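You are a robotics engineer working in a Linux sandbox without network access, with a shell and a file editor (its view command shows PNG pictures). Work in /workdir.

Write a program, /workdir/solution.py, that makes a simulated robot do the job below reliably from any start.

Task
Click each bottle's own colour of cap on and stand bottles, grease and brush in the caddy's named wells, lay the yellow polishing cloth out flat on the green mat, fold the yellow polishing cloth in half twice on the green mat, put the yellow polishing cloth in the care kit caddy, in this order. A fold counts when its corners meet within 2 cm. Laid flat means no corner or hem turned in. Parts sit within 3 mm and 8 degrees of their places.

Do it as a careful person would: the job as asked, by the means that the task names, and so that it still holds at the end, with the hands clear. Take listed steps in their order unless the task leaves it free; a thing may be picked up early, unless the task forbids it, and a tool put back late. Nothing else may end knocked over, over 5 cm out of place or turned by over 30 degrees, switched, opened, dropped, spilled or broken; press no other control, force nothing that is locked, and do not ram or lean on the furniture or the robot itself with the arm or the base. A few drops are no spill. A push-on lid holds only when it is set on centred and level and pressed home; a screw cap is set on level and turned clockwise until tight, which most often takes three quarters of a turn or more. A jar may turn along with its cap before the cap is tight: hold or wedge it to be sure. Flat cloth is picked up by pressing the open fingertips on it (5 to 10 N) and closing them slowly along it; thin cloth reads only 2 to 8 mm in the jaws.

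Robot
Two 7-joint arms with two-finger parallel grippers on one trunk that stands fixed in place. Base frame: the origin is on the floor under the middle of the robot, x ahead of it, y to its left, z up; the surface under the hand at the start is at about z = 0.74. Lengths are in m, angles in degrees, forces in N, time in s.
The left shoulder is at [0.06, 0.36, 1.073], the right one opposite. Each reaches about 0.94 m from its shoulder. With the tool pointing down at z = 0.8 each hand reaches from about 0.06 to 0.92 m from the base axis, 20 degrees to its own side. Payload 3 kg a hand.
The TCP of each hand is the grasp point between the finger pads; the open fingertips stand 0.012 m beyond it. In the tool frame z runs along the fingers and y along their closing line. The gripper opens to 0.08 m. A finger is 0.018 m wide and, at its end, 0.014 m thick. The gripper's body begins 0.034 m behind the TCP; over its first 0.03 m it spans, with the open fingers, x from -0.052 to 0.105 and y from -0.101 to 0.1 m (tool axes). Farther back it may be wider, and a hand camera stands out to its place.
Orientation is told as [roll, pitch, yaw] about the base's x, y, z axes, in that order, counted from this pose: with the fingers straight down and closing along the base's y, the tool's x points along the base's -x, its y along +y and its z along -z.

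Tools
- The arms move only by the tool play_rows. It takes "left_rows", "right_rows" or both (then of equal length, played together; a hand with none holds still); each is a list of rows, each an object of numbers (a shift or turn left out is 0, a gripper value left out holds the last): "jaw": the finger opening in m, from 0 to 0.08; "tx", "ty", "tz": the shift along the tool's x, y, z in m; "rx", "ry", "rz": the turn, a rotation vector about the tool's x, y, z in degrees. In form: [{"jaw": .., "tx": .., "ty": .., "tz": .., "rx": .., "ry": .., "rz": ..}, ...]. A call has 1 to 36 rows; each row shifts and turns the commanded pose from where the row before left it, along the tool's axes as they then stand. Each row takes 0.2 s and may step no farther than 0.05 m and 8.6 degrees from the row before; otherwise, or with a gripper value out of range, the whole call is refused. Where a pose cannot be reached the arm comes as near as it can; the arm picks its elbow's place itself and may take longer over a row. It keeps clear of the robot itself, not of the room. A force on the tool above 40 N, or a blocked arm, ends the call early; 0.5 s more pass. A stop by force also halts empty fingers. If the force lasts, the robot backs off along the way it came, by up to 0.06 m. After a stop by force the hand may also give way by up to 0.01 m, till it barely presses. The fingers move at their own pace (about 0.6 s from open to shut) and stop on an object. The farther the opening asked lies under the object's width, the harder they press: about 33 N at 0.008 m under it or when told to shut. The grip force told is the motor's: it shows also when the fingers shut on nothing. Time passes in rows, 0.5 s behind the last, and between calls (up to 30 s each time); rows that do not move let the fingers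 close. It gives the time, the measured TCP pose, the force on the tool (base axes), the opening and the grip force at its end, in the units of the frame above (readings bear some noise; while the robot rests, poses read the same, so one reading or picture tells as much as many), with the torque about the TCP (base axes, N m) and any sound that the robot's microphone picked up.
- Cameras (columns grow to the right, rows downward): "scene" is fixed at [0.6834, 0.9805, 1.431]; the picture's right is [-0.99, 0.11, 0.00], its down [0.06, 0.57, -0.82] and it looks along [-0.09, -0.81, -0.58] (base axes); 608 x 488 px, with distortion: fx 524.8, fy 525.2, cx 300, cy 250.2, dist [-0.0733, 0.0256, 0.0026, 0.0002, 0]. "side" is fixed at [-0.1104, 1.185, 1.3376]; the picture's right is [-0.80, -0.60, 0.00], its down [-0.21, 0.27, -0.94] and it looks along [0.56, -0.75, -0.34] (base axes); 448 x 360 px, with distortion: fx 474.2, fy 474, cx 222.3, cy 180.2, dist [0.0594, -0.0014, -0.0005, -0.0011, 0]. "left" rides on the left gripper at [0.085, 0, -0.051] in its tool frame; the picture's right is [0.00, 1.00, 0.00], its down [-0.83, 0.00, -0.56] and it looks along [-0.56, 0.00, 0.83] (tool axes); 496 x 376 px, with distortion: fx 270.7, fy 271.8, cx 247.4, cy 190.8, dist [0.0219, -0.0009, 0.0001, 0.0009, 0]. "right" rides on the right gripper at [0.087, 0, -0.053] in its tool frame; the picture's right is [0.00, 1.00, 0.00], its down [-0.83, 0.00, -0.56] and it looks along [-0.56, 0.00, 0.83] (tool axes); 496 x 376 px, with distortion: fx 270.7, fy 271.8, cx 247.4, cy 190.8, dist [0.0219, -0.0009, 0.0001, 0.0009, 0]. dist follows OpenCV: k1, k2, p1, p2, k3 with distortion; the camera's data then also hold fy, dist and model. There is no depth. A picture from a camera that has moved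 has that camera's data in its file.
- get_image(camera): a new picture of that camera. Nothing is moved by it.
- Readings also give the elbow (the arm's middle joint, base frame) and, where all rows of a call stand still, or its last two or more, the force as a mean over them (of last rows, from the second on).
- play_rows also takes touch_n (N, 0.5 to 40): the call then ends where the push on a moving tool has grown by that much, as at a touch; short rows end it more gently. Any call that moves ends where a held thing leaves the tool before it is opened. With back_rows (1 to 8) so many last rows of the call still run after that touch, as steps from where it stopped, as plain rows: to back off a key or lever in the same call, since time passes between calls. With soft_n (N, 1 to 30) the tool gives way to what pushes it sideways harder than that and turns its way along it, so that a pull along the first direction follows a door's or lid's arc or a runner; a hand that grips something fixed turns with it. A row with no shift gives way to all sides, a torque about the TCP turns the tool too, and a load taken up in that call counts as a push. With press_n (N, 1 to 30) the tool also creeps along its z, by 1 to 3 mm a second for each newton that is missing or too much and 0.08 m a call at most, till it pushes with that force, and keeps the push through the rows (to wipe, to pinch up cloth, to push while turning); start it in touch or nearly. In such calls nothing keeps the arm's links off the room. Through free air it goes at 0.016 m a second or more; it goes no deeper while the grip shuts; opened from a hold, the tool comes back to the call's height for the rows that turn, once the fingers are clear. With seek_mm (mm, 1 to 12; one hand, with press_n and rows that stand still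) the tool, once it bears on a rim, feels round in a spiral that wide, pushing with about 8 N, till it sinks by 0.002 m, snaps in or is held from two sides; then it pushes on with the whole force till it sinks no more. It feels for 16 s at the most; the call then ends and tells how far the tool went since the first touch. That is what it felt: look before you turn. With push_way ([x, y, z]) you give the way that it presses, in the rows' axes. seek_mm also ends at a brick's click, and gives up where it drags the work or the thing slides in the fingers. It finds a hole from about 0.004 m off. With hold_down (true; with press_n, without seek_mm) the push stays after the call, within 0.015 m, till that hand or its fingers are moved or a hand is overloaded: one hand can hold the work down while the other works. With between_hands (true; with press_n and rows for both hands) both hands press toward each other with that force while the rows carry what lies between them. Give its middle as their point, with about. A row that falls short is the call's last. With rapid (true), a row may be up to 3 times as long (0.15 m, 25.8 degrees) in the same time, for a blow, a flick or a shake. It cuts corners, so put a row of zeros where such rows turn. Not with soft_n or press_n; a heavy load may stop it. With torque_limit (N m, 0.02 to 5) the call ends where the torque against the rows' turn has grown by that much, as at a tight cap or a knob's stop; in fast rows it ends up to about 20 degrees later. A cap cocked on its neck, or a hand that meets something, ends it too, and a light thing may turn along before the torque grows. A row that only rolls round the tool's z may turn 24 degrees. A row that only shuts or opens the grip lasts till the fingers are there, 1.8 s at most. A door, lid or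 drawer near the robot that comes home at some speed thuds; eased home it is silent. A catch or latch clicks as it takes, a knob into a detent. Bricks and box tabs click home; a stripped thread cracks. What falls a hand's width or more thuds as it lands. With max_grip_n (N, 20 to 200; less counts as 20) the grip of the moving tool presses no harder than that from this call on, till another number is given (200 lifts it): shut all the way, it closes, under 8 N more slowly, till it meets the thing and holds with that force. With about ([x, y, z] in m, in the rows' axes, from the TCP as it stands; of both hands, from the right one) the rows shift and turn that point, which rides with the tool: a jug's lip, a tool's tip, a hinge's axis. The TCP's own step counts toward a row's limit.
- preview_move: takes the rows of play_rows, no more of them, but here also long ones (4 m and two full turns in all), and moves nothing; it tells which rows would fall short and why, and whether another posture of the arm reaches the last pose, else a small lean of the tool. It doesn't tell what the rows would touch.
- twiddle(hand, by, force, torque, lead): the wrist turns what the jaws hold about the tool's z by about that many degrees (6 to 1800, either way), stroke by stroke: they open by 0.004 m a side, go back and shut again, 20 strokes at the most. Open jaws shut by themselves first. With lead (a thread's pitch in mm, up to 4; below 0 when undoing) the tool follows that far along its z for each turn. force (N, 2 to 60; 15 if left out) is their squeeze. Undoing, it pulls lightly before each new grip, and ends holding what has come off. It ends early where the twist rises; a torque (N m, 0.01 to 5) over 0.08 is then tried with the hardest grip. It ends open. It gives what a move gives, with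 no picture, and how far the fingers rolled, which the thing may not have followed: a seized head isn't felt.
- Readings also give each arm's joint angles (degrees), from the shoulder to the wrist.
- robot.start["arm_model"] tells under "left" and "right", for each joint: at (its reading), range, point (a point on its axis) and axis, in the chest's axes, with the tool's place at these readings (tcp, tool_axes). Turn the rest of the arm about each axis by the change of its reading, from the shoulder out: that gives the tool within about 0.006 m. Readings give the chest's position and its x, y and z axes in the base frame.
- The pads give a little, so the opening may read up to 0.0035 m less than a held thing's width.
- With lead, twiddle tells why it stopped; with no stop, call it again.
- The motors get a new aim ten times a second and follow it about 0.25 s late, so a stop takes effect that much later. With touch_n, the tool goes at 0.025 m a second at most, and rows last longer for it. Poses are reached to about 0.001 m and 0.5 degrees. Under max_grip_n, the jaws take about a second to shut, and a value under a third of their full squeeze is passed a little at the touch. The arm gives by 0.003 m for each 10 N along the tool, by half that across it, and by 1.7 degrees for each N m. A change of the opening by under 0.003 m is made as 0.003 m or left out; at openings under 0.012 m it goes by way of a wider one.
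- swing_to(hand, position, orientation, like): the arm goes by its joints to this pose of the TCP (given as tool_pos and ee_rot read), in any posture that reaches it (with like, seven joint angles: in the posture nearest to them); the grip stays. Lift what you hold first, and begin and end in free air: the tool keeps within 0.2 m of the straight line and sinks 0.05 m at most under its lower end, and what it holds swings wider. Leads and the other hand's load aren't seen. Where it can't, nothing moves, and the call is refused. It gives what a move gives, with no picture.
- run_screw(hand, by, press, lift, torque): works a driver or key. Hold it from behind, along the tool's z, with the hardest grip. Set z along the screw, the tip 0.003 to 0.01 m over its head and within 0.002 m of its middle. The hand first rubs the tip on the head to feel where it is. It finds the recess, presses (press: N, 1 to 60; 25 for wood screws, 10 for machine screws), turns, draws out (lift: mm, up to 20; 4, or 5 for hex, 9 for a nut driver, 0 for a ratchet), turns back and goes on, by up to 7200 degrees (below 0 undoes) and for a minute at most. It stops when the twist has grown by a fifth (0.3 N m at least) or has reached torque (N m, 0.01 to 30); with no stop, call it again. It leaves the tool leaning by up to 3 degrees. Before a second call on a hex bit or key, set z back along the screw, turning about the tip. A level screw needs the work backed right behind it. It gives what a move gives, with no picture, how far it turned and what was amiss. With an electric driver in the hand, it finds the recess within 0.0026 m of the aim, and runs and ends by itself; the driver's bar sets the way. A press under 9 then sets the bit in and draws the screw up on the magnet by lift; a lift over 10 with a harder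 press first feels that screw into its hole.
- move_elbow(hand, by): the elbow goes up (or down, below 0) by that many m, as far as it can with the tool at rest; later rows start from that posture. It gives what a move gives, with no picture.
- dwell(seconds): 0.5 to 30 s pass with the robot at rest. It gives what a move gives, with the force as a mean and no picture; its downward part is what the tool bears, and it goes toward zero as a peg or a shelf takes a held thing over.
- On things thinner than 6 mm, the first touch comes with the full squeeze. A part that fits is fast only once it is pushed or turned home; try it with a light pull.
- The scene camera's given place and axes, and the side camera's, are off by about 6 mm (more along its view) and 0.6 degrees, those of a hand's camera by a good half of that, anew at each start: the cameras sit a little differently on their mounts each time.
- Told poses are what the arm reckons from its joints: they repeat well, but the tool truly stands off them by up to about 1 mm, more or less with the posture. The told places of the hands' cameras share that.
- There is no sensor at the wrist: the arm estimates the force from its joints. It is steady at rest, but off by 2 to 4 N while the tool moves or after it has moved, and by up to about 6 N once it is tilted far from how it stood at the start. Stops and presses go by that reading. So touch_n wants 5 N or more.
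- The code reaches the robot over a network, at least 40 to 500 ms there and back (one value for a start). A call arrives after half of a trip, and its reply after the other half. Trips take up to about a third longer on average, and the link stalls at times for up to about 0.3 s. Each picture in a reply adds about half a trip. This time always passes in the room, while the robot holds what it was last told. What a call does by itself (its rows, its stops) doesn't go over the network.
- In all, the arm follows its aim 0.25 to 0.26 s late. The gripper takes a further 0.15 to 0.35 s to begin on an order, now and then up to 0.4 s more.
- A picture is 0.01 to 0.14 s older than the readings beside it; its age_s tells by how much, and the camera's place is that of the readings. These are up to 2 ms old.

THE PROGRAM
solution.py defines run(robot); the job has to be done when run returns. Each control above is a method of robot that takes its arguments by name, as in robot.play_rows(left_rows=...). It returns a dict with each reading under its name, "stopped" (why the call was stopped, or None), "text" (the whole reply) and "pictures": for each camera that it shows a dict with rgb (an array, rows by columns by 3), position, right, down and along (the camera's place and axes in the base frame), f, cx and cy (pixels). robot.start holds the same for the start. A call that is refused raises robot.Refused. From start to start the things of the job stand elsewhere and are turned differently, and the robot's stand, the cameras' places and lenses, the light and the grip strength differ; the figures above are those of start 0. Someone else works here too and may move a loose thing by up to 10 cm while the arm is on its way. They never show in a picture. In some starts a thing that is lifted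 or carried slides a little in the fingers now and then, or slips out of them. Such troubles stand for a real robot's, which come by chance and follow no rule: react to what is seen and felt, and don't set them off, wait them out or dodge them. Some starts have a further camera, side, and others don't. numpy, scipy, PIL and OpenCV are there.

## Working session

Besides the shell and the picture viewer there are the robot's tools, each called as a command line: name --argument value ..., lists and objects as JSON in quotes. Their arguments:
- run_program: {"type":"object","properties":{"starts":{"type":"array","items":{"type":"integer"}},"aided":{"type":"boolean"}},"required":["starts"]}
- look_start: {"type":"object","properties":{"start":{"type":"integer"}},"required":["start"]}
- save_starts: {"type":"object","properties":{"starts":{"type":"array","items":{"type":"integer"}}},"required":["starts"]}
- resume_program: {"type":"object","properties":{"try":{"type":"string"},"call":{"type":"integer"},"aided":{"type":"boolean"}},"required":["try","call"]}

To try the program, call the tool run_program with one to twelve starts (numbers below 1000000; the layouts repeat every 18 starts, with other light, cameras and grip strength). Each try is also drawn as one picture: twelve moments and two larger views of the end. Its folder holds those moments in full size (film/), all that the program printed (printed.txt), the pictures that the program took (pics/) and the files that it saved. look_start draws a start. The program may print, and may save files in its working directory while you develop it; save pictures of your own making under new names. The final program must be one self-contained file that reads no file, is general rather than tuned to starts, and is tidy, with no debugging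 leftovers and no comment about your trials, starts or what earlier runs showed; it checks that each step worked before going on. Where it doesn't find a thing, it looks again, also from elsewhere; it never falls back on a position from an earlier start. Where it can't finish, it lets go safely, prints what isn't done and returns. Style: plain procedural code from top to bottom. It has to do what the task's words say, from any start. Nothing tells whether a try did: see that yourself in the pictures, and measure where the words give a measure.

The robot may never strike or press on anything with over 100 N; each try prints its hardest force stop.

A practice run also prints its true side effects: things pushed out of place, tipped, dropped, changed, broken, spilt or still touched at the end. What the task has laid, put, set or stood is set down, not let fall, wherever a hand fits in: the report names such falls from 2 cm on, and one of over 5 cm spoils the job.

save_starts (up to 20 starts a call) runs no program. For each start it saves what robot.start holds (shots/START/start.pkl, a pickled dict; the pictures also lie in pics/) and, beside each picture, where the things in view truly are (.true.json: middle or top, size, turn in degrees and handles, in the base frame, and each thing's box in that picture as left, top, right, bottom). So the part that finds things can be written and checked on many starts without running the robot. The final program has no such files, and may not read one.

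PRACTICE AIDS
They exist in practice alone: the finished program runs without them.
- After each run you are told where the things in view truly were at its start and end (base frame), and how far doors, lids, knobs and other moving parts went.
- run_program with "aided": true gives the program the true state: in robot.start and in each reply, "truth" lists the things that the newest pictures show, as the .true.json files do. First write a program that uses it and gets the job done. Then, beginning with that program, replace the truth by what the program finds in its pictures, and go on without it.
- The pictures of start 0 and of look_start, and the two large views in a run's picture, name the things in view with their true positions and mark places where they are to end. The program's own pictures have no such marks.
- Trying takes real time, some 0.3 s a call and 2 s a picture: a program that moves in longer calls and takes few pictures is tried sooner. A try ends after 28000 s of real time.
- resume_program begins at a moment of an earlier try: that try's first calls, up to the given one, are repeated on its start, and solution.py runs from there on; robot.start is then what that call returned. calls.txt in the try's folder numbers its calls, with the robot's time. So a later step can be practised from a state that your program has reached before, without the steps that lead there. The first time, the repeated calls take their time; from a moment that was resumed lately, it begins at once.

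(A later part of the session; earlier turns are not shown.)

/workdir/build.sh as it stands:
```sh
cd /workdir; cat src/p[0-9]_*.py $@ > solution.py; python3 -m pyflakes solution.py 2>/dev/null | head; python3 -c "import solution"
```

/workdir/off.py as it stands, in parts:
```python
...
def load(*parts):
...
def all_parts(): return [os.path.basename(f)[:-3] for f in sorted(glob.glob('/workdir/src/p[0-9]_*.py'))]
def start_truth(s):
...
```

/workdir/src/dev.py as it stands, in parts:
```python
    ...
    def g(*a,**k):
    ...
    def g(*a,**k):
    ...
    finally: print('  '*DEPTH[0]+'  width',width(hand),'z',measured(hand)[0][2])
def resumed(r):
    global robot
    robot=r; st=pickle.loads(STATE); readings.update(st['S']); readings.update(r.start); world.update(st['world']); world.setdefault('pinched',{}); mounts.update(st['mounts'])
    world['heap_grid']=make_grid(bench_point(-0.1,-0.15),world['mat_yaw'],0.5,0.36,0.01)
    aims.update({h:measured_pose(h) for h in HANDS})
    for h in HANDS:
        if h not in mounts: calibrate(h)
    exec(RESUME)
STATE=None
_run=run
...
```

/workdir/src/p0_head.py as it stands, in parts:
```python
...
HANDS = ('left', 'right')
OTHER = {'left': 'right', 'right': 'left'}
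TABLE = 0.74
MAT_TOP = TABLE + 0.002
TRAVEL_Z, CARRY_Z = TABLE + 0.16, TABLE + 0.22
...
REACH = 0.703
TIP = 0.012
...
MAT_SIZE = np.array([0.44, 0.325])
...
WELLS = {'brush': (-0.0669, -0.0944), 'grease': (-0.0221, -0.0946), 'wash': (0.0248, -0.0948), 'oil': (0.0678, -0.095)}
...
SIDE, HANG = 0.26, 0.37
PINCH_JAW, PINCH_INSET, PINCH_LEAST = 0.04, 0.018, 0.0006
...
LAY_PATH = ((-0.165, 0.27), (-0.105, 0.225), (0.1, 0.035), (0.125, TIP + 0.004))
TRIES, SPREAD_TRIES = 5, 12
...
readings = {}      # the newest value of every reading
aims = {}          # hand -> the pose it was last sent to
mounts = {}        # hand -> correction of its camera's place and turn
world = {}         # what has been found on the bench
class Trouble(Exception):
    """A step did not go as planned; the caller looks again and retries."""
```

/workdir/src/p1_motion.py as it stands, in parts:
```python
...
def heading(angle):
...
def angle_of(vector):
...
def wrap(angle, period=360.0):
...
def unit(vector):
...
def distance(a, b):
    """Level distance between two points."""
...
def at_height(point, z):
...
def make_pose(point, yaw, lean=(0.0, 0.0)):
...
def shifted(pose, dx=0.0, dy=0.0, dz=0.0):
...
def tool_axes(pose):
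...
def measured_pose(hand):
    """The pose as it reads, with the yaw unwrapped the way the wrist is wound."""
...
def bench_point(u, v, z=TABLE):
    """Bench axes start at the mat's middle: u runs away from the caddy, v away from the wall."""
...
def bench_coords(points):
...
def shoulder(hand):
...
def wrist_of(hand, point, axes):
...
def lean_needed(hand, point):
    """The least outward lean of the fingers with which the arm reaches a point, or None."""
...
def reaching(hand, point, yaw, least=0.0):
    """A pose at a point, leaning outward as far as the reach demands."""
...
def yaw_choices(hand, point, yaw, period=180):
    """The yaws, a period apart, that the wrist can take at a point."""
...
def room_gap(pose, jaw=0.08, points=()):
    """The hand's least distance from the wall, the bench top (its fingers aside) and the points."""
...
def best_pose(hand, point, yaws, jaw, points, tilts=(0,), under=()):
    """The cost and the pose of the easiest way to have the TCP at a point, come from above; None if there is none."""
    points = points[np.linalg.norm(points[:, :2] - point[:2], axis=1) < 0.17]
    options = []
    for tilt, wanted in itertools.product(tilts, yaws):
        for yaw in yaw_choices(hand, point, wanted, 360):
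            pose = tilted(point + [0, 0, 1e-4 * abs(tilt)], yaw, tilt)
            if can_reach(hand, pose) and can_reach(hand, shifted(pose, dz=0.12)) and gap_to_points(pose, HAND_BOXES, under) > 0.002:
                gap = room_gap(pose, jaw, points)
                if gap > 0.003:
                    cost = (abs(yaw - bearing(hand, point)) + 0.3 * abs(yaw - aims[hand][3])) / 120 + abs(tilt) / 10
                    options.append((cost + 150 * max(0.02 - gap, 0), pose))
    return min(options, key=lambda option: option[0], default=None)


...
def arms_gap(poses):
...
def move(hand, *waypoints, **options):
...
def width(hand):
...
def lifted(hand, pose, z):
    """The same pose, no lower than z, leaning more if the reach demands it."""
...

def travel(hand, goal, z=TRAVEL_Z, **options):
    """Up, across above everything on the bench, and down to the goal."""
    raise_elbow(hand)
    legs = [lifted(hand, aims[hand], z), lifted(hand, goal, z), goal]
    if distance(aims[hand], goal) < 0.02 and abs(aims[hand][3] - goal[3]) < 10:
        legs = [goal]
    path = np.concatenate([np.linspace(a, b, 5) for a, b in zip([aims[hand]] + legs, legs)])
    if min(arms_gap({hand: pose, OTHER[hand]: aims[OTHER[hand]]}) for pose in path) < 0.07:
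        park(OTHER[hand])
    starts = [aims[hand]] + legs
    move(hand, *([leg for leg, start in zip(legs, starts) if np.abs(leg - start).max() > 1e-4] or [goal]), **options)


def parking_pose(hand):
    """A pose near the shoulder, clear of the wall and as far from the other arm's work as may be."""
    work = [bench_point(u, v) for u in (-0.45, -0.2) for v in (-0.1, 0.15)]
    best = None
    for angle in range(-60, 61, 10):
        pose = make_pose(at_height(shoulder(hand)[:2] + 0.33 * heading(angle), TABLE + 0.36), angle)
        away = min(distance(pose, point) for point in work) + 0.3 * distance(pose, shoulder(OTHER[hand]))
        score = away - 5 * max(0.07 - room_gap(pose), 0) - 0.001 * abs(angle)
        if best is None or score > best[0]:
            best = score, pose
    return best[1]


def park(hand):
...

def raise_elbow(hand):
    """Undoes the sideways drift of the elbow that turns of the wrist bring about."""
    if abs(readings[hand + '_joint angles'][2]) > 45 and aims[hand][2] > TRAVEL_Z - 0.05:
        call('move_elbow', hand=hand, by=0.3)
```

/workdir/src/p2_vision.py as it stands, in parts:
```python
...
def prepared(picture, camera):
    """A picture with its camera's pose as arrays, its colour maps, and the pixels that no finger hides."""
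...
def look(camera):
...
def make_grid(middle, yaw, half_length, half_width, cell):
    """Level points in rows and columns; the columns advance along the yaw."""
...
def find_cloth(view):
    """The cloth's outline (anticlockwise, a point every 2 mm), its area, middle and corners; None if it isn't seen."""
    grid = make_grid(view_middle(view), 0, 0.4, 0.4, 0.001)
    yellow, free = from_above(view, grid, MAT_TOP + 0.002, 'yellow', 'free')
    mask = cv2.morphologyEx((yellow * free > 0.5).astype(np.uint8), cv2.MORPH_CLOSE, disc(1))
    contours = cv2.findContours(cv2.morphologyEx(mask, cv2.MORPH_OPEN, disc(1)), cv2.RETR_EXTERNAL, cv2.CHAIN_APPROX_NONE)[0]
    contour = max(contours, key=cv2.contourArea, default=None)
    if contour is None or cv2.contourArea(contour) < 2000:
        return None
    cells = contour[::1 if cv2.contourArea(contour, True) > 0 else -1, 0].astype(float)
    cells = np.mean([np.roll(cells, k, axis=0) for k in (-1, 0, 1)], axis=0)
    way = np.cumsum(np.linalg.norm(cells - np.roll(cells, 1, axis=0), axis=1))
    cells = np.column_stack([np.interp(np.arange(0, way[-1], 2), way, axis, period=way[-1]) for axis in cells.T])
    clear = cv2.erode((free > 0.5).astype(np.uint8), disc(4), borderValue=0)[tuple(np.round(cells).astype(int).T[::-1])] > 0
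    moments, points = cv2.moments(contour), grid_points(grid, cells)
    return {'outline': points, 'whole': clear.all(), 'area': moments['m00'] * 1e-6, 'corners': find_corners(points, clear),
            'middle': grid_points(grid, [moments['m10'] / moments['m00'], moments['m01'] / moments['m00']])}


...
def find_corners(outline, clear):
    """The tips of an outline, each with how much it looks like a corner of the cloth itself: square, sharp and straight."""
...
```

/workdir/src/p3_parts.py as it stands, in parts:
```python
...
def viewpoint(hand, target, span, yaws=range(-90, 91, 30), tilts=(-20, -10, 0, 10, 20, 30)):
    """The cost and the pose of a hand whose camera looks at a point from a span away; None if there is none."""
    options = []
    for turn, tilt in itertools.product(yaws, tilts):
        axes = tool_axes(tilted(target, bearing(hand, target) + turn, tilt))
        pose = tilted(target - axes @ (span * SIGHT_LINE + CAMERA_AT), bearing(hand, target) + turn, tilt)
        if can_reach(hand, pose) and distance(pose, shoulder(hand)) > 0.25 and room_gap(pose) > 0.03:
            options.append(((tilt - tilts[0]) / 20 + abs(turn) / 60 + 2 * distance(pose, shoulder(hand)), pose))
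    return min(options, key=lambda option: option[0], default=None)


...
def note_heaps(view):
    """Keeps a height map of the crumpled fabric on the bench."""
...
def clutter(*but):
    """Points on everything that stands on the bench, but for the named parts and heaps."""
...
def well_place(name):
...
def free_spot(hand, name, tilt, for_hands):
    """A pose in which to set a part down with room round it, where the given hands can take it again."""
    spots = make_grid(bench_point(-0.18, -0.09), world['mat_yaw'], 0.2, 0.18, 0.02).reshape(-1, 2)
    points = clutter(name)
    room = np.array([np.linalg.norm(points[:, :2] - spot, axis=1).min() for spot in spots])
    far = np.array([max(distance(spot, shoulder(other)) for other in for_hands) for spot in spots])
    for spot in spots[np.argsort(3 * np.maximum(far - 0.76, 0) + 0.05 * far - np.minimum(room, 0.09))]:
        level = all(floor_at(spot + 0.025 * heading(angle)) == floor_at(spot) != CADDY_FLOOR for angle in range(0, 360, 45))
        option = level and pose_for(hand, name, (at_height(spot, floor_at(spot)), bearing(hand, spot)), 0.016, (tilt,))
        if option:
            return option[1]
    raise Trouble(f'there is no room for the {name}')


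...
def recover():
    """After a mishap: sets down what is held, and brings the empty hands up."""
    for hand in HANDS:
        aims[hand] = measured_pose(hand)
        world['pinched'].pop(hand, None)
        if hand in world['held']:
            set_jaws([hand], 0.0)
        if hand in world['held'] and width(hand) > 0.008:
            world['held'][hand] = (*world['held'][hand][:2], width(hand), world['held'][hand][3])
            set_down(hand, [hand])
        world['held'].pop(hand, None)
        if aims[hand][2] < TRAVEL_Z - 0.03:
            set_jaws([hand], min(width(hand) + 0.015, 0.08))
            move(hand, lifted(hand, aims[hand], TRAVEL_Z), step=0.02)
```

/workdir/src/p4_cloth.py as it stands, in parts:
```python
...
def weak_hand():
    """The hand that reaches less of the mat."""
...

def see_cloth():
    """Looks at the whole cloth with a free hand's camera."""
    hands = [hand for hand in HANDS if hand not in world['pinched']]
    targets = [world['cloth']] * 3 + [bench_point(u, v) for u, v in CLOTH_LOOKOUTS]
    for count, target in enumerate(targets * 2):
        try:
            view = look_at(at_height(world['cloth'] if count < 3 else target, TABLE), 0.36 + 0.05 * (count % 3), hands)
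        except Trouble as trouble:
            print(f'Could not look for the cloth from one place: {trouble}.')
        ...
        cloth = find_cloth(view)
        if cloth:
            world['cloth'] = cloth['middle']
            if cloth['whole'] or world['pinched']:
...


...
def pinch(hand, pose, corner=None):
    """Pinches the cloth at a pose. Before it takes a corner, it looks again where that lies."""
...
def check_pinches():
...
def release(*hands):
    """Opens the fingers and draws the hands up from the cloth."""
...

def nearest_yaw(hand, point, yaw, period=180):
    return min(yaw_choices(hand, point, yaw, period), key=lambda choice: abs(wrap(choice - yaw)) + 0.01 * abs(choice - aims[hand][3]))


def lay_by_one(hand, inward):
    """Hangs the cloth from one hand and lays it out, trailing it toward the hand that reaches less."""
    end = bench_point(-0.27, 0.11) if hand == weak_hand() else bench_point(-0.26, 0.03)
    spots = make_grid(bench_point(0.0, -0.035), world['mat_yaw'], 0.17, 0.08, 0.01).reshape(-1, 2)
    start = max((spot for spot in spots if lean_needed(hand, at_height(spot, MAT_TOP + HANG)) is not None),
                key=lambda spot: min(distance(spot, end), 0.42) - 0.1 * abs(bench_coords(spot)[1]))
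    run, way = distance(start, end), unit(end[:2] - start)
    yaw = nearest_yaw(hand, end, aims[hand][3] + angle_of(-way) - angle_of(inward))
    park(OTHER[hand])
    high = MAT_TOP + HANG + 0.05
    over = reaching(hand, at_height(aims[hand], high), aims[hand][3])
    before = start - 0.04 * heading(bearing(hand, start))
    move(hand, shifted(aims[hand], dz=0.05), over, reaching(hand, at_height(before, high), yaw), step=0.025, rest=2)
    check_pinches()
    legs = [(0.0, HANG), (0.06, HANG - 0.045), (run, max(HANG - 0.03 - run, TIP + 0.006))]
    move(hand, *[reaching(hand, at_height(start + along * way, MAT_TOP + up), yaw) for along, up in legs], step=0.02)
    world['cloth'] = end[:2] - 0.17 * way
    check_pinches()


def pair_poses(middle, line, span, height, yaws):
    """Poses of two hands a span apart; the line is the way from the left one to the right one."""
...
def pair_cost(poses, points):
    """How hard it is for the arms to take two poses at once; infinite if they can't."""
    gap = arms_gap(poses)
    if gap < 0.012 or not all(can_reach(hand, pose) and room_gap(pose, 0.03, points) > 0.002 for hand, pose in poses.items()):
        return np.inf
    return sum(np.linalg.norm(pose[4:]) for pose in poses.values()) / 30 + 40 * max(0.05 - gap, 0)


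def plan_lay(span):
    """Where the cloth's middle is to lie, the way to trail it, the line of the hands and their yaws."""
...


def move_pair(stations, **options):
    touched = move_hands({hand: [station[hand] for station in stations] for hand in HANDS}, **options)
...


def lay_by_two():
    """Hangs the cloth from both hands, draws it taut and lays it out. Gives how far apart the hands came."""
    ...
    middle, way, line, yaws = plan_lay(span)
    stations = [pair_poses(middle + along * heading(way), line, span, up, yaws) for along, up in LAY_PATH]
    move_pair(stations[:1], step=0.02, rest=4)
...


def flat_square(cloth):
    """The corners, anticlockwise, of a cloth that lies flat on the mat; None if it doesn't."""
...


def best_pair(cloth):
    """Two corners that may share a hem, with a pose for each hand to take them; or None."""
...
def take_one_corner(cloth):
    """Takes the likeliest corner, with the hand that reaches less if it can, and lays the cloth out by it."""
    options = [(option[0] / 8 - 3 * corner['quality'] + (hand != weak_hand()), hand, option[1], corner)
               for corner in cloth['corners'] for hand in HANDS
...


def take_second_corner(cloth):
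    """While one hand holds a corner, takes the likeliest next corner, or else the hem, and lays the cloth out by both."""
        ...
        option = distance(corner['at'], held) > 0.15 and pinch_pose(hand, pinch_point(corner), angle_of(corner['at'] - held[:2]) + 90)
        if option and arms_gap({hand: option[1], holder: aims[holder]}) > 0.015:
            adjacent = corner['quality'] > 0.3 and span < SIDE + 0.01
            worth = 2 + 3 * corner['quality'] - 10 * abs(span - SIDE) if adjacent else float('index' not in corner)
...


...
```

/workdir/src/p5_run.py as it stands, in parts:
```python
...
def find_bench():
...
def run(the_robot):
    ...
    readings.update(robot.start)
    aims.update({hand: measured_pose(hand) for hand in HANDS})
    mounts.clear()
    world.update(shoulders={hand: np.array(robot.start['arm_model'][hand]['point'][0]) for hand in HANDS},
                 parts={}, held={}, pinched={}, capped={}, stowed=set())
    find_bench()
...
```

View /workdir/runs/015_start1/film.png

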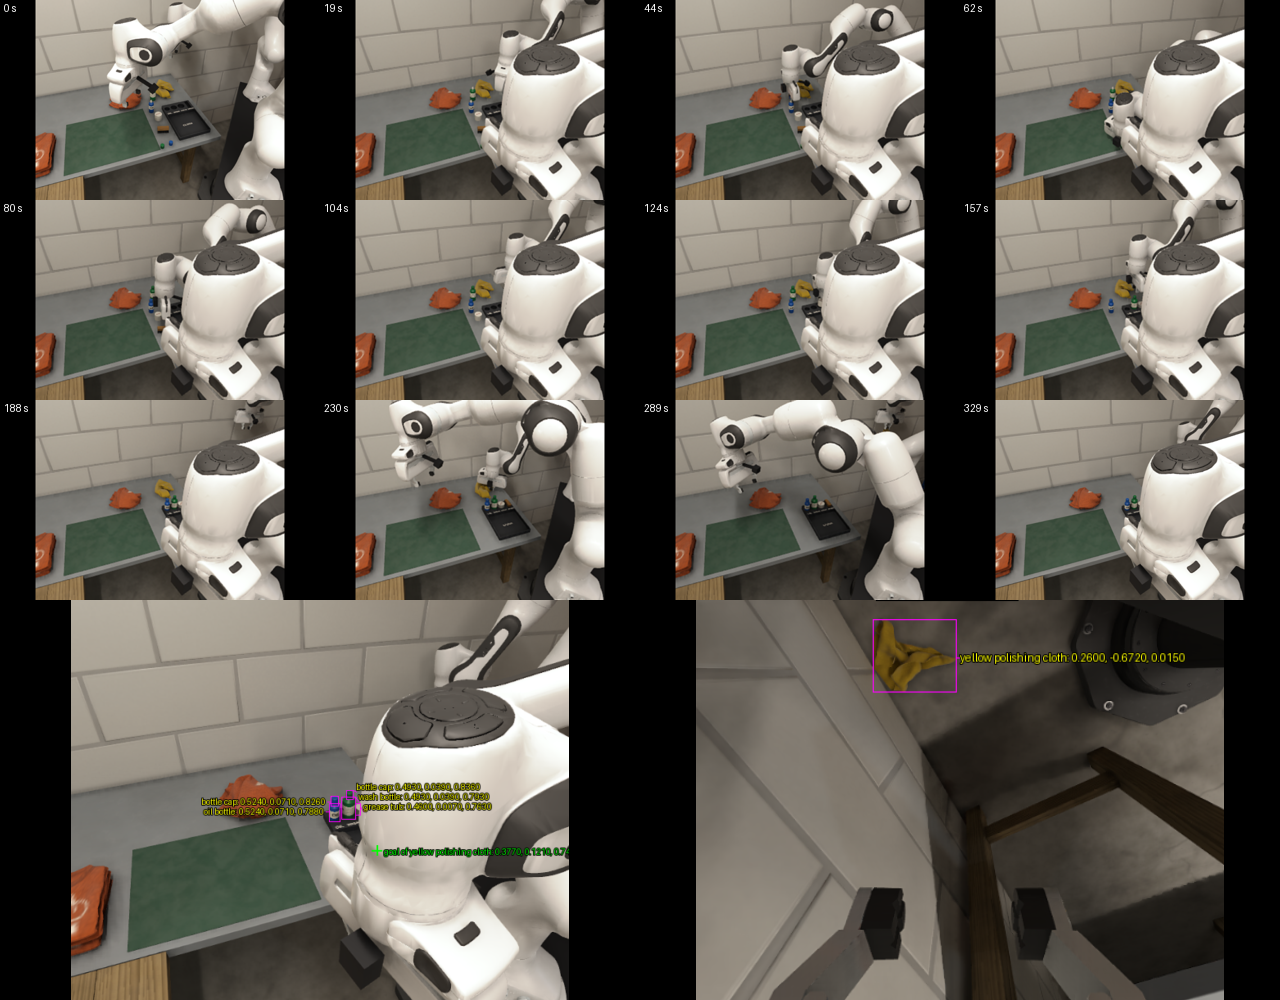

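```bash
cd /workdir; python3 - <<'EOF'
p='/workdir/src/p1_motion.py'; s=open(p).read()
a=s.index("def travel"); b=s.index("def parking_pose")
s=s[:a]+'''def path_gap(hand, waypoints):
    """How near a hand's arm comes to the other one on its way through some poses."""
    path = np.concatenate([np.linspace(a, b, 6)[1:] for a, b in zip([aims[hand]] + waypoints, waypoints)])
    return min(arms_gap({hand: pose, OTHER[hand]: aims[OTHER[hand]]}) for pose in path)


def unhindered(hand, pose):
    """Whether a pose is clear of the other arm, if that one holds the cloth and so can't make way."""
    return OTHER[hand] not in world['pinched'] or arms_gap({hand: pose, OTHER[hand]: aims[OTHER[hand]]}) > 0.02


def make_way(hand, waypoints):
    if OTHER[hand] not in world['pinched'] and path_gap(hand, waypoints) < 0.07:
        park(OTHER[hand])


def travel(hand, goal, z=TRAVEL_Z, **options):
    """Up, across above everything on the bench and round the other arm, and down to the goal."""
    raise_elbow(hand)
    legs = [lifted(hand, aims[hand], z), lifted(hand, goal, z), goal]
    if distance(aims[hand], goal) < 0.02 and abs(aims[hand][3] - goal[3]) < 10:
        legs = [goal]
    make_way(hand, legs)
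    if len(legs) > 1 and path_gap(hand, legs) < 0.02:
        middle = (legs[0] + legs[1]) / 2
        bends = [shifted(middle, *(aside * unit((middle - aims[OTHER[hand]])[:2]))) for aside in (0.0, 0.06, 0.12, 0.2, 0.3)]
        routes = [[legs[0], lifted(hand, bend, z), *legs[1:]] for bend in bends if lean_needed(hand, bend) is not None]
        legs = max(routes or [legs], key=lambda route: min(path_gap(hand, route), 0.03))
    starts = [aims[hand]] + legs
    move(hand, *([leg for leg, start in zip(legs, starts) if np.abs(leg - start).max() > 1e-4] or [goal]), **options)


'''+s[b:]
s=s.replace("""                if gap > 0.003:
""","""                if gap > 0.003 and unhindered(hand, pose) and unhindered(hand, shifted(pose, dz=0.12)):
""")
open(p,'w').write(s)
p='/workdir/src/p3_parts.py'; s=open(p).read()
s=s.replace("and room_gap(pose) > 0.03:","and room_gap(pose) > 0.03 and unhindered(hand, pose):")
s=s.replace("""    for hand in HANDS:
        aims[hand] = measured_pose(hand)
        world['pinched'].pop(hand, None)
""","""    aims.update({hand: measured_pose(hand) for hand in HANDS})
    put_cloth_down()
    for hand in HANDS:
""")
open(p,'w').write(s)
p='/workdir/src/p4_cloth.py'; s=open(p).read()
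s=s.replace("""    park(OTHER[hand])
    high""","""    high""")
s=s.replace("""    move(hand, shifted(aims[hand], dz=0.05), over, reaching(hand, at_height(before, high), yaw), step=0.025, rest=2)
    check_pinches()
    legs = [(0.0, HANG), (0.06, HANG - 0.045), (run, max(HANG - 0.03 - run, TIP + 0.006))]
    move(hand, *[reaching(hand, at_height(start + along * way, MAT_TOP + up), yaw) for along, up in legs], step=0.02)
""","""    there = [shifted(aims[hand], dz=0.05), over, reaching(hand, at_height(before, high), yaw)]
    down = [reaching(hand, at_height(start + along * way, MAT_TOP + up), yaw)
            for along, up in ((0.0, HANG), (0.06, HANG - 0.045), (run, max(HANG - 0.03 - run, TIP + 0.006)))]
    make_way(hand, there + down)
    move(hand, *there, step=0.025, rest=2)
    check_pinches()
    move(hand, *down, step=0.02)
""")
s=s.replace("""        if option and arms_gap({hand: option[1], holder: aims[holder]}) > 0.015:
""","""        if option:
""")
s=s.replace("def nearest_yaw","""def put_cloth_down():
    \"\"\"After a mishap: lowers what still hangs from a hand on to the bench and lets go of it.\"\"\"
    for hand in sorted(world['pinched'], key=width):
        if width(hand) >= PINCH_LEAST and aims[hand][2] > MAT_TOP + 0.06:
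            if len(world['pinched']) == 1:
                lay_by_one(hand, heading(aims[hand][3] + 90))
            move(hand, reaching(hand, at_height(aims[hand], MAT_TOP + 0.03), aims[hand][3]), step=0.02, touch_n=8)
        release(hand)


def nearest_yaw""")
s=s.replace("""    if contour is None or cv2""","""    if contour is None or cv2""")
s=s.replace("""        if cloth:
            world['cloth']""","""        if cloth and cloth['area'] > 0.006:
            world['cloth']""")
open(p,'w').write(s)
EOF
cat > dry.py <<'EOF'
# kinematic dry run
from off import *
G=load(*all_parts()); globals().update(G)
def setup(s):
    st=pickle.load(open(f'shots/{s}/start.pkl','rb')); readings.update(st); world.clear(); T=start_truth(s)+start_truth(s+18)
    world.update(shoulders={hand: np.array(st['arm_model'][hand]['point'][0]) for hand in HANDS},parts={}, held={}, pinched={}, capped={'oil':1,'wash':1}, stowed=set(WELLS))
    aims.update({hand: measured_pose(hand) for hand in HANDS}); mounts.clear()
    class R: start=st
    G['robot']=R; find_bench()
    for c in('left','right'): note_heaps(prepared(st['pictures'][c],c))
    t=[t for t in T if t['name']=='care kit caddy' and 'centre' in t][0]; world['caddy']=np.r_[t['centre'][:2],t['yaw']+180]
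    t=[t for t in T if t['name']=='green mat'][0]; world['mat']=np.array(t['top'][:2]); world['mat_yaw']=t['yaw']-90
    for n in WELLS: world['parts'][n]=well_place(n)
    world['heaps']['yellow'][:]=0
    return T
STRETCH=[0.24]; VERB=[0]
def fake_move(paths,step=0.04,turn=7.0,jaw=None,rest=0,**o):
    import traceback
    pts=clutter('yellow'); now=dict(aims); worst=[1,1,0]
    if o.get('touch_n')==6 and len(world['pinched'])==2 and len(paths)==1:
        h=list(paths)[0]; g=paths[h][-1]; p=aims[OTHER[h]][:2]+STRETCH[0]*unit((g-aims[OTHER[h]])[:2]); paths={h:[reaching(h,at_height(p,g[2]),g[3])]}
    elif o.get('touch_n')==5:
        paths={h:[make_pose(at_height(p[-1],max(p[-1][2],0.756)),p[-1][3],p[-1][4:])] for h,p in paths.items()}
    for wp in zip(*paths.values()):
        for f in np.linspace(0,1,8)[1:]:
            P=dict(now); P.update({h:now[h]+f*(g-now[h]) for h,g in zip(paths,wp)})
            worst[0]=min(worst[0],arms_gap(P))
            for h in paths:
                worst[1]=min(worst[1],room_gap(P[h],0.03,pts))
                worst[2]=max(worst[2],np.linalg.norm(wrist_of(h,P[h][:3],tool_axes(P[h]))-shoulder(h))-REACH)
        now.update(zip(paths,wp))
    aims.update(now); who=[f.name for f in traceback.extract_stack()[-5:-1] if f.name not in('move','<module>')]
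    if worst[0]<0.012 or worst[1]<0.002 or worst[2]>0.006 or VERB[0]: print('    ',who[-2:],list(paths),'arms %.3f room %.3f over %.3f'%tuple(worst), *( [show(h) for h in paths] ))
    return 'touch_n' in o
def show(h): p=aims[h]; return '%s(%.3f,%.3f,%.3f y%.0f l%.0f)'%(h[0],*bench_coords(p),p[2],p[3]-world['mat_yaw'],np.linalg.norm(p[4:]))
def polygon(uv):
    P=np.array([bench_point(*p)[:2] for p in uv]); out=np.concatenate([np.linspace(a,b,max(2,round(distance(a,b)/0.002)),endpoint=False) for a,b in zip(P,np.roll(P,-1,0))])
    return {'outline':out,'whole':True,'area':cv2.contourArea(P.astype(np.float32)),'corners':find_corners(out,np.ones(len(out),bool)),'middle':P.mean(0)}
CL=[None]
G.update(move_hands=fake_move,set_jaws=lambda *a,**k:None,width=lambda h:0.002,raise_elbow=lambda h:None,look=lambda h:None,find_cloth=lambda v:CL[0],note_heaps=lambda v:None,hiding=lambda v,*a:v,
         miss=lambda h,p:np.abs(aims[h]-p).max(),measured=lambda h:(aims[h][:3],tool_axes(aims[h])))
STANDS={'A':4,'B':1,'C':7,'D':8,'E':13}
EOF
cat > t22.py <<'EOF'
from dry import *
for n,s in STANDS.items():
    setup(s); print('==',n,weak_hand()); t0=time.time()
    try:
        world['cloth']=bench_point(-0.42,-0.3)[:2]
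        CL[0]=polygon([(-0.424,-0.441),(-0.36,-0.36),(-0.369,-0.22),(-0.414,-0.199),(-0.479,-0.278)])
        take_one_corner(see_cloth()); print('  laid',show('left'),show('right'),list(world['pinched']))
        if not world['pinched']:
            CL[0]=polygon([(-0.27,0.03),(-0.1,-0.1),(0.08,-0.05),(-0.03,0.07)]); take_one_corner(see_cloth()); print('  laid',show('left'),show('right'),list(world['pinched']))
        a=bench_coords(aims[weak_hand()]); m=bench_coords(world['cloth']); d=unit(m-a); e=np.array([-d[1],d[0]])
        CL[0]=polygon([a,a+0.26*d-0.07*e,a+0.35*d,a+0.26*d+0.07*e]); STRETCH[0]=0.31
        for c in CL[0]['corners']: c['quality']*=0.2
        take_second_corner(see_cloth()); print('  two',show('left'),show('right'),list(world['pinched']))
        a=bench_coords(aims[weak_hand()]); b=bench_coords(aims[OTHER[weak_hand()]]); d=unit(b-a); e=unit(bench_coords(world['cloth'])-(a+b)/2)
        P=[a,a+0.21*d+0.15*e,a+0.31*d+0.01*e]
        CL[0]=polygon(P if d[0]*e[1]-d[1]*e[0]<0 else P[::-1]); STRETCH[0]=0.24
        take_second_corner(see_cloth()); print('  two',show('left'),show('right'),list(world['pinched']))
        CL[0]=polygon([(-0.208,-0.13),(0.052,-0.13),(0.052,0.1),(0.02,0.13),(-0.208,0.13)])
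        pair=best_pair(see_cloth()); print('  pair',{h:bench_coords(p[1]['at']).round(2) for h,p in (pair or {}).items()})
        for h in (weak_hand(),OTHER[weak_hand()]): pinch(h,*pair[h])
        lay_by_two(); print('  two',show('left'),show('right'))
    except Trouble as e: print('  TROUBLE',e)
    print('  time',round(time.time()-t0,1))
EOF
python3 t22.py
```

```text
Traceback (most recent call last):
  File "/workdir/t22.py", line 3, in <module>
    setup(s); print('==',n,weak_hand()); t0=time.time()
    ~~~~~^^^
  File "/workdir/dry.py", line 7, in setup
    aims.update({hand: measured_pose(hand) for hand in HANDS}); mounts.clear()
                       ~~~~~~~~~~~~~^^^^^^
  File "sol", line 130, in measured_pose
  File "/workdir/dry.py", line 41, in <lambda>
    miss=lambda h,p:np.abs(aims[h]-p).max(),measured=lambda h:(aims[h][:3],tool_axes(aims[h])))
                                                               ~~~~^^^
KeyError: 'left'
```

```bash
cd /workdir; sed -i "s/    aims.update({hand: measured_pose(hand) for hand in HANDS}); mounts.clear()/    G['measured']=measured; G['width']=width; aims.update({hand: measured_pose(hand) for hand in HANDS}); mounts.clear(); G['hiding']=hiding/; s/^    return T$/    G.update(measured=lambda h:(aims[h][:3],tool_axes(aims[h])),width=lambda h:0.002,hiding=lambda v,*a:v); return T/" dry.py; python3 t22.py
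```

```text
== A right
  laid l(-0.154,0.630,1.100 y15 l0) r(-0.270,0.110,0.800 y37 l0) ['right']
     ['look_at', 'travel'] ['left'] arms 0.008 room 0.237 over 0.000 l(-0.165,-0.031,1.027 y-62 l10)
  TROUBLE the other hand cannot get at the cloth
  time 0.8
== B right
  laid l(-0.154,0.530,1.100 y15 l0) r(-0.270,0.110,0.794 y39 l0) ['right']
  TROUBLE the other hand cannot get at the cloth
  time 0.9
== C right
  laid l(-0.204,0.530,1.100 y15 l0) r(-0.270,0.110,0.822 y30 l0) ['right']
  TROUBLE the other hand cannot get at the cloth
  time 0.9
== D right
  laid l(-0.154,0.580,1.100 y15 l0) r(-0.270,0.110,0.794 y39 l0) ['right']
  TROUBLE the other hand cannot get at the cloth
  time 0.9
== E left
     ['pinch', 'travel'] ['left'] arms -0.015 room 0.054 over 0.000 l(-0.410,-0.217,0.874 y-17 l20)
     ['pinch', 'come_over'] ['left'] arms -0.005 room 0.009 over 0.000 l(-0.410,-0.217,0.784 y-17 l20)
     ['take_one_corner', 'lay_by_one'] ['left'] arms -0.046 room 0.006 over 0.000 l(0.007,0.067,1.162 y48 l35)
  laid l(-0.270,0.110,0.765 y48 l0) r(-0.400,-0.291,1.100 y-20 l0) ['left']
  two l(-0.182,0.151,0.758 y-90 l0) r(-0.182,-0.151,0.900 y-90 l0) ['left']
  two l(-0.203,0.116,0.900 y-90 l0) r(-0.203,-0.116,0.900 y-90 l0) []
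  pair {'left': array([-0.21,  0.13]), 'right': array([-0.21, -0.13])}
  two l(-0.203,0.116,0.758 y-90 l0) r(-0.203,-0.116,0.758 y-90 l0)
  time 2.0
```

```bash
cd /workdir; python3 - <<'EOF'
p='/workdir/src/p1_motion.py'; s=open(p).read()
a=s.index("def parking_pose"); b=s.index("def raise_elbow")
s=s[:a]+'''def park(hand, others):
    """Takes a hand back near its shoulder, clear of the wall and of the poses that the other hand is to take."""
    options = []
    for angle, span in itertools.product(range(-75, 76, 15), (0.3, 0.38)):
        pose = make_pose(at_height(shoulder(hand)[:2] + span * heading(angle), TABLE + 0.36), angle)
        gap = min(arms_gap({hand: pose, OTHER[hand]: other}) for other in others)
        options.append((min(gap, 0.16) - 5 * max(0.07 - room_gap(pose), 0) - 0.03 * distance(pose, aims[hand]) - 2e-4 * abs(angle), pose))
    goal = max(options, key=lambda option: option[0])[1]
    if miss(hand, goal) > 0.02:
        move(hand, lifted(hand, aims[hand], TRAVEL_Z + 0.05), goal)
        raise_elbow(hand)


'''+s[b:]
s=s.replace("""        park(OTHER[hand])

""","""        park(OTHER[hand], [aims[hand]] + waypoints)

""",1)
open(p,'w').write(s)
p='/workdir/src/p4_cloth.py'; s=open(p).read()
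s=s.replace('''def see_cloth():''','''def holding_spot():
    """Where the weak hand can hold the cloth without barring the other arm's way to the mat."""
    side = np.sign(bench_coords(shoulder(weak_hand()))[1] - bench_coords(shoulder(OTHER[weak_hand()]))[1])
    return bench_point(-0.24, 0.115 * side)[:2]


def see_cloth():''')
s=s.replace("    end = bench_point(-0.27, 0.11) if hand == weak_hand() else bench_point(-0.26, 0.03)\n","    end = holding_spot()\n")
s=s.replace("make_grid(bench_point(0.0, -0.035), world['mat_yaw'], 0.17, 0.08, 0.01)","make_grid(bench_point(-0.02, 0.0), world['mat_yaw'], 0.2, 0.11, 0.01)")
s=s.replace("min(distance(spot, end), 0.42) - 0.1 * abs(bench_coords(spot)[1])","min(distance(spot, end), 0.42) - 0.3 * abs(bench_coords(spot)[1])")
a=s.index("def plan_lay"); b=s.index("def move_pair")
s=s[:a]+'''def lay_path(span):
    """How far beyond the cloth's middle, and how high, two hands go that lay it out; held aslant, it hangs less deep."""
    return np.array(LAY_PATH) * (1.0 if span < SIDE + 0.01 else [0.75, 0.85])


def plan_lay(span):
    """Where the cloth's middle is to lie, the way to trail it, the line of the hands and their yaws."""
    line_now, points, path = angle_of(aims['right'] - aims['left']), clutter('yellow'), lay_path(span)
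    square = span < SIDE + 0.01
    sketches = []
    for way, side, u in itertools.product(world['mat_yaw'] + np.arange(0, 360, 15), (90, -90), np.arange(-0.14, -0.04, 0.006)):
        middle, line = bench_point(u, 0.0)[:2], line_now + wrap(way + side - line_now)
        ends = [pair_poses(middle + along * heading(way), line, span, up, aims_yaws()) for along, up in path[[0, -1]]]
        spread = bench_coords(make_grid(middle, line, max(span, SIDE) / 2, path[-1, 0], 0.13).reshape(-1, 2))
        overhang = np.maximum(np.abs(spread) + 0.01 - MAT_SIZE / 2, 0).max(axis=0)
        if all(np.linalg.norm(pose[4:]) < 45 for poses in ends for pose in poses.values()):
            cost = overhang @ ([200, 200] if square else [15, 60]) + 10 * u + abs(line - line_now) / 200
            sketches.append((cost + (4 if square else 12) * distance(ends[1][weak_hand()], holding_spot()), middle, way, line))
    plans = []
    for cost, middle, way, line in sorted(sketches, key=lambda sketch: sketch[0])[:40]:
        choices = [yaw_choices(hand, middle + side * span / 2 * heading(line), line) for hand, side in zip(HANDS, (-1, 1))]
        for yaws in (dict(zip(HANDS, yaws)) for yaws in itertools.product(*choices)):
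            twist = sum(abs(wrap(yaws[hand] - aims[hand][3] - line + line_now)) + 0.2 * abs(yaws[hand] - aims[hand][3]) for hand in HANDS)
            strain = sum(pair_cost(pair_poses(middle + along * heading(way), line, span, up, yaws), points) for along, up in path[[0, -1]])
            plans.append((cost + twist / 60 + strain / 2, middle, way, line, yaws))
    cost, *plan = min(plans, key=lambda plan: plan[0], default=[np.inf])
    if cost == np.inf:
        raise Trouble('the arms have no way to lay the cloth out')
    return plan


def aims_yaws():
    return {hand: aims[hand][3] for hand in HANDS}


'''+s[b:]
s=s.replace("for along, up in LAY_PATH]","for along, up in lay_path(span)]")
s=s.replace("""(option[0] / 8 - 3 * corner['quality'] + (hand != weak_hand()), hand""","""(option[0] / 8 - 3 * corner['quality'] + (hand != weak_hand()) + 2 * (distance(corner['at'], shoulder(OTHER[hand])) < 0.45), hand""")
open(p,'w').write(s)
EOF
sed -i 's/polygon(\[(-0.27,0.03),(-0.1,-0.1),(0.08,-0.05),(-0.03,0.07)\])/polygon([(-0.24,0.115),(-0.13,-0.06),(0.08,-0.05),(-0.03,0.1)])/' t22.py; python3 t22.py
```

```text
== A right
  laid l(-0.183,0.467,1.100 y-15 l0) r(-0.240,-0.115,0.812 y146 l0) ['right']
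  two l(0.059,-0.094,0.900 y-180 l17) r(-0.243,-0.094,0.756 y180 l0) ['right']
     ['lay_by_two', 'move_pair'] ['left', 'right'] arms 0.009 room 0.034 over 0.000 l(0.044,0.040,1.052 y0 l0) r(-0.192,0.040,1.052 y180 l7)
  two l(0.072,0.125,0.900 y0 l0) r(-0.160,0.125,0.900 y180 l15) []
  pair {'left': array([-0.21,  0.13]), 'right': array([-0.21, -0.13])}
  two l(0.036,-0.125,0.758 y-180 l21) r(-0.196,-0.125,0.758 y180 l7)
  time 4.3
== B right
  laid l(-0.183,0.522,1.100 y15 l0) r(-0.240,-0.115,0.817 y148 l0) ['right']
  two l(0.059,-0.094,0.900 y-180 l0) r(-0.243,-0.094,0.756 y180 l0) ['right']
     ['lay_by_two', 'move_pair'] ['left', 'right'] arms 0.009 room 0.032 over 0.000 l(0.050,-0.040,1.052 y0 l0) r(-0.186,-0.040,1.052 y180 l8)
     ['lay_by_two', 'move_pair'] ['left', 'right'] arms 0.010 room 0.031 over 0.000 l(0.060,0.125,0.758 y0 l0) r(-0.172,0.125,0.758 y180 l17)
  two l(0.060,0.125,0.900 y0 l0) r(-0.172,0.125,0.900 y180 l17) []
  pair {'left': array([-0.21,  0.13]), 'right': array([-0.21, -0.13])}
  two l(0.042,0.125,0.758 y-180 l0) r(-0.190,0.125,0.758 y180 l11)
  time 4.8
== C right
  laid l(-0.233,0.523,1.100 y15 l0) r(-0.240,-0.115,0.840 y158 l1) ['right']
  two l(0.071,-0.094,0.900 y-180 l6) r(-0.231,-0.094,0.756 y180 l6) ['right']
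  two l(0.036,-0.125,0.900 y0 l5) r(-0.196,-0.125,0.900 y180 l19) []
  pair {'left': array([ 0.05, -0.13]), 'right': array([-0.21, -0.13])}
  two l(0.036,-0.125,0.758 y0 l5) r(-0.196,-0.125,0.758 y0 l19)
  time 4.8
== D right
  laid l(-0.173,0.494,1.100 y0 l0) r(-0.240,-0.115,0.812 y146 l0) ['right']
  two l(0.059,-0.094,0.900 y-180 l4) r(-0.243,-0.094,0.756 y180 l0) ['right']
  two l(0.066,-0.125,0.900 y0 l13) r(-0.166,-0.125,0.900 y180 l14) []
  pair {'left': array([-0.21,  0.13]), 'right': array([-0.21, -0.13])}
  two l(0.066,-0.125,0.758 y-180 l13) r(-0.166,-0.125,0.758 y180 l14)
  time 4.8
== E left
  laid l(-0.330,0.542,1.100 y0 l0) r(-0.240,0.115,0.900 y59 l0) []
  laid l(-0.240,0.115,0.762 y-91 l0) r(-0.420,-0.256,1.100 y-15 l0) ['left']
     ['lay_by_two', 'move_pair'] ['left', 'right'] arms -0.006 room 0.035 over 0.000 l(-0.040,0.132,1.052 y-90 l5) r(-0.040,-0.132,1.052 y90 l0)
     ['lay_by_two', 'move_pair'] ['left', 'right'] arms 0.182 room 0.002 over 0.000 l(-0.234,0.151,0.756 y-90 l0) r(-0.234,-0.151,0.756 y90 l0)
  two l(-0.234,0.151,0.756 y-90 l0) r(-0.234,-0.151,0.900 y90 l0) ['left']
  two l(-0.205,0.116,0.900 y-90 l0) r(-0.205,-0.116,0.900 y-90 l0) []
  pair {'left': array([-0.21,  0.13]), 'right': array([-0.21, -0.13])}
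  two l(-0.205,0.116,0.758 y-90 l0) r(-0.205,-0.116,0.758 y-90 l0)
  time 3.4
```

```bash
cd /workdir; python3 - <<'EOF'
p='/workdir/src/p4_cloth.py'; s=open(p).read()
a=s.index("def lay_by_two"); b=s.index("def flat_square")
s=s[:a]+'''def pair_now():
    """The middle between the hands, the line from the left one to the right one, and their span."""
    return (aims['left'] + aims['right'])[:2] / 2, angle_of(aims['right'] - aims['left']), distance(aims['left'], aims['right'])


def draw_taut():
    """Lifts the cloth by both hands and moves them apart till it pulls."""
    middle, line, span = pair_now()
    move_pair([{hand: shifted(aims[hand], dz=0.03) for hand in HANDS},
               pair_poses(middle, line, span - 0.005, LAY_PATH[0][1] + 0.04, aims_yaws())], step=0.025, rest=2)
    weak, strong = weak_hand(), OTHER[weak_hand()]
    spots = [at_height(aims[weak][:2] + far * unit((aims[strong] - aims[weak])[:2]), aims[strong][2]) for far in np.arange(span, 0.38, 0.01)]
    goal = [spot for spot in spots if lean_needed(strong, spot) is not None][-1]
    move(strong, reaching(strong, goal, aims[strong][3]), step=0.003, touch_n=6)
    check_pinches()


def lay_by_two():
    """Hangs the cloth from both hands, draws it taut and lays it out. Gives how far apart the hands came."""
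    draw_taut()
    here, line_now, span = pair_now()
    span -= 0.008
    middle, way, line, yaws = plan_lay(span)
    path, top = lay_path(span), aims['left'][2] - MAT_TOP
    start = middle + path[0, 0] * heading(way)
    move_pair([pair_poses(here + share * (start - here), line_now + share * (line - line_now), span, top,
                          {hand: aims[hand][3] + share * (yaws[hand] - aims[hand][3]) for hand in HANDS})
               for share in np.linspace(0, 1, 9)], step=0.025, rest=4)
    move_pair([pair_poses(middle + along * heading(way), line, span, up, yaws) for along, up in path], step=0.015)
    world['cloth'] = middle
    return span


'''+s[b:]
s=s.replace("if gap < 0.012 or","if gap < 0.02 or").replace("40 * max(0.05 - gap, 0)","60 * max(0.05 - gap, 0)")
open(p,'w').write(s)
p='/workdir/src/dev.py'; s=open(p).read()
s=s.replace("def resumed(r):","""_draw=draw_taut
def draw_taut():
    s0=pair_now()[2]; _draw(); print('  '*DEPTH[0]+'taut %.3f -> %.3f'%(s0,pair_now()[2]),[(width(h),readings[h+'_force']) for h in HANDS],readings['stopped'] is not None); look('scene')
def resumed(r):""")
s=s.replace("STATE=None","STATE=None; SPREAD_TRIES=7")
open(p,'w').write(s)
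EOF
python3 t22.py | grep -E "==|arms|TROU"; python3 mkres.py 014_start1 -1 'pack_cloth()'
```

```text
== A right
== B right
     ['lay_by_two', 'move_pair'] ['left', 'right'] arms 0.005 room 0.224 over 0.000 l(0.042,-0.165,1.052 y0 l9) r(-0.190,-0.165,1.052 y0 l9)
== C right
== D right
     ['lay_by_two', 'move_pair'] ['left', 'right'] arms 0.010 room 0.219 over 0.000 l(0.072,0.165,1.052 y0 l0) r(-0.160,0.165,1.052 y180 l21)
== E left
     ['draw_taut', 'move_pair'] ['left', 'right'] arms -0.004 room 0.035 over 0.000 l(-0.238,0.115,1.052 y-91 l0) r(0.029,0.072,1.052 y94 l4)
     ['lay_by_two', 'draw_taut'] ['right'] arms -0.002 room 0.319 over 0.000 r(0.069,0.066,1.052 y94 l13)
     ['lay_by_two', 'move_pair'] ['left', 'right'] arms 0.007 room 0.244 over 0.000 l(-0.016,0.151,1.052 y-90 l8) r(-0.016,-0.151,1.052 y90 l0)
     ['lay_by_two', 'move_pair'] ['left', 'right'] arms 0.182 room 0.002 over 0.000 l(-0.234,0.151,0.756 y-90 l0) r(-0.234,-0.151,0.756 y90 l0)
['109 182.2 s get_image'] 182.0
```

resume_program --try "014_start1" --call 109 --aided true

```text
start 1: the program ran to its end; ended at 720 s after 180 calls; force stops 1, the hardest at 40 N; side effects: polish cloth is still touched; picture: runs/016_start1/film.png
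truly, at the start (base frame, m): oil bottle middle [0.608, 0.11, 0.784], turned -133.0 degrees; wash bottle middle [0.654, 0.0, 0.789], turned 94.0 degrees; grease tub middle [0.544, 0.149, 0.759], turned -122.0 degrees; chain brush middle [0.477, 0.229, 0.758], turned -60.0 degrees; bottle cap middle [0.408, 0.288, 0.75], turned -146.0 degrees; bottle cap middle [0.438, 0.323, 0.75], turned 42.0 degrees; yellow polishing cloth middle [0.632, -0.114, 0.755], its own corners [[0.617, -0.138, 0.741], [0.556, -0.068, 0.741], [0.617, -0.172, 0.759], [0.7, -0.228, 0.741]], 28% lying open; green mat top [0.709, 0.38, 0.742], turned 135.0 degrees; care kit caddy top [0.377, 0.121, 0.744], turned -135.0 degrees; care kit caddy middle [0.408, 0.09, 0.751], turned -135.0 degrees; orange t-shirt middle [0.799, 0.089, 0.762], its own corners (two of the hem, then the upper outer ends) [[0.818, 0.141, 0.743], [0.8, 0.082, 0.742], [0.732, 0.11, 0.741], [0.911, 0.039, 0.741]], the middle of its top edge [0.792, 0.032, 0.742], 22% lying open
truly, at the end (base frame, m): oil bottle middle [0.524, 0.071, 0.788], turned -133.0 degrees; wash bottle middle [0.493, 0.039, 0.793], turned 104.0 degrees; grease tub middle [0.46, 0.007, 0.763], turned -92.0 degrees; chain brush middle [0.429, -0.026, 0.762], turned -135.0 degrees; bottle cap middle [0.524, 0.071, 0.826], turned -167.0 degrees; bottle cap middle [0.493, 0.039, 0.836], turned 12.0 degrees; yellow polishing cloth middle [0.734, 0.196, 0.991], its own corners [[0.795, 0.272, 0.943], [0.718, 0.161, 0.949], [0.718, 0.174, 0.924], [0.834, 0.294, 0.926]], 9% lying open; green mat top [0.709, 0.38, 0.742], turned 135.0 degrees; care kit caddy top [0.377, 0.121, 0.744], turned -135.0 degrees; orange t-shirt middle [0.799, 0.089,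 0.762], its own corners (two of the hem, then the upper outer ends) [[0.818, 0.141, 0.743], [0.8, 0.082, 0.742], [0.732, 0.11, 0.741], [0.911, 0.039, 0.741]], the middle of its top edge [0.792, 0.032, 0.742], 22% lying open; care kit caddy middle [0.408, 0.09, 0.751], turned -135.0 degrees; folded orange t-shirt middle [0.94, 0.648, 0.792], turned -135.0 degrees

    exec(RESUME)
    ~~~~^^^^^^^^
  File "<string>", line 1, in <module>
  File "solution.py", line 1440, in pack_cloth
    persist(spread_cloth)
    ~~~~~~~^^^^^^^^^^^^^^
  File "solution.py", line 1415, in persist
    raise Trouble('it failed five times')
<run_path>.Trouble: it failed five times
```

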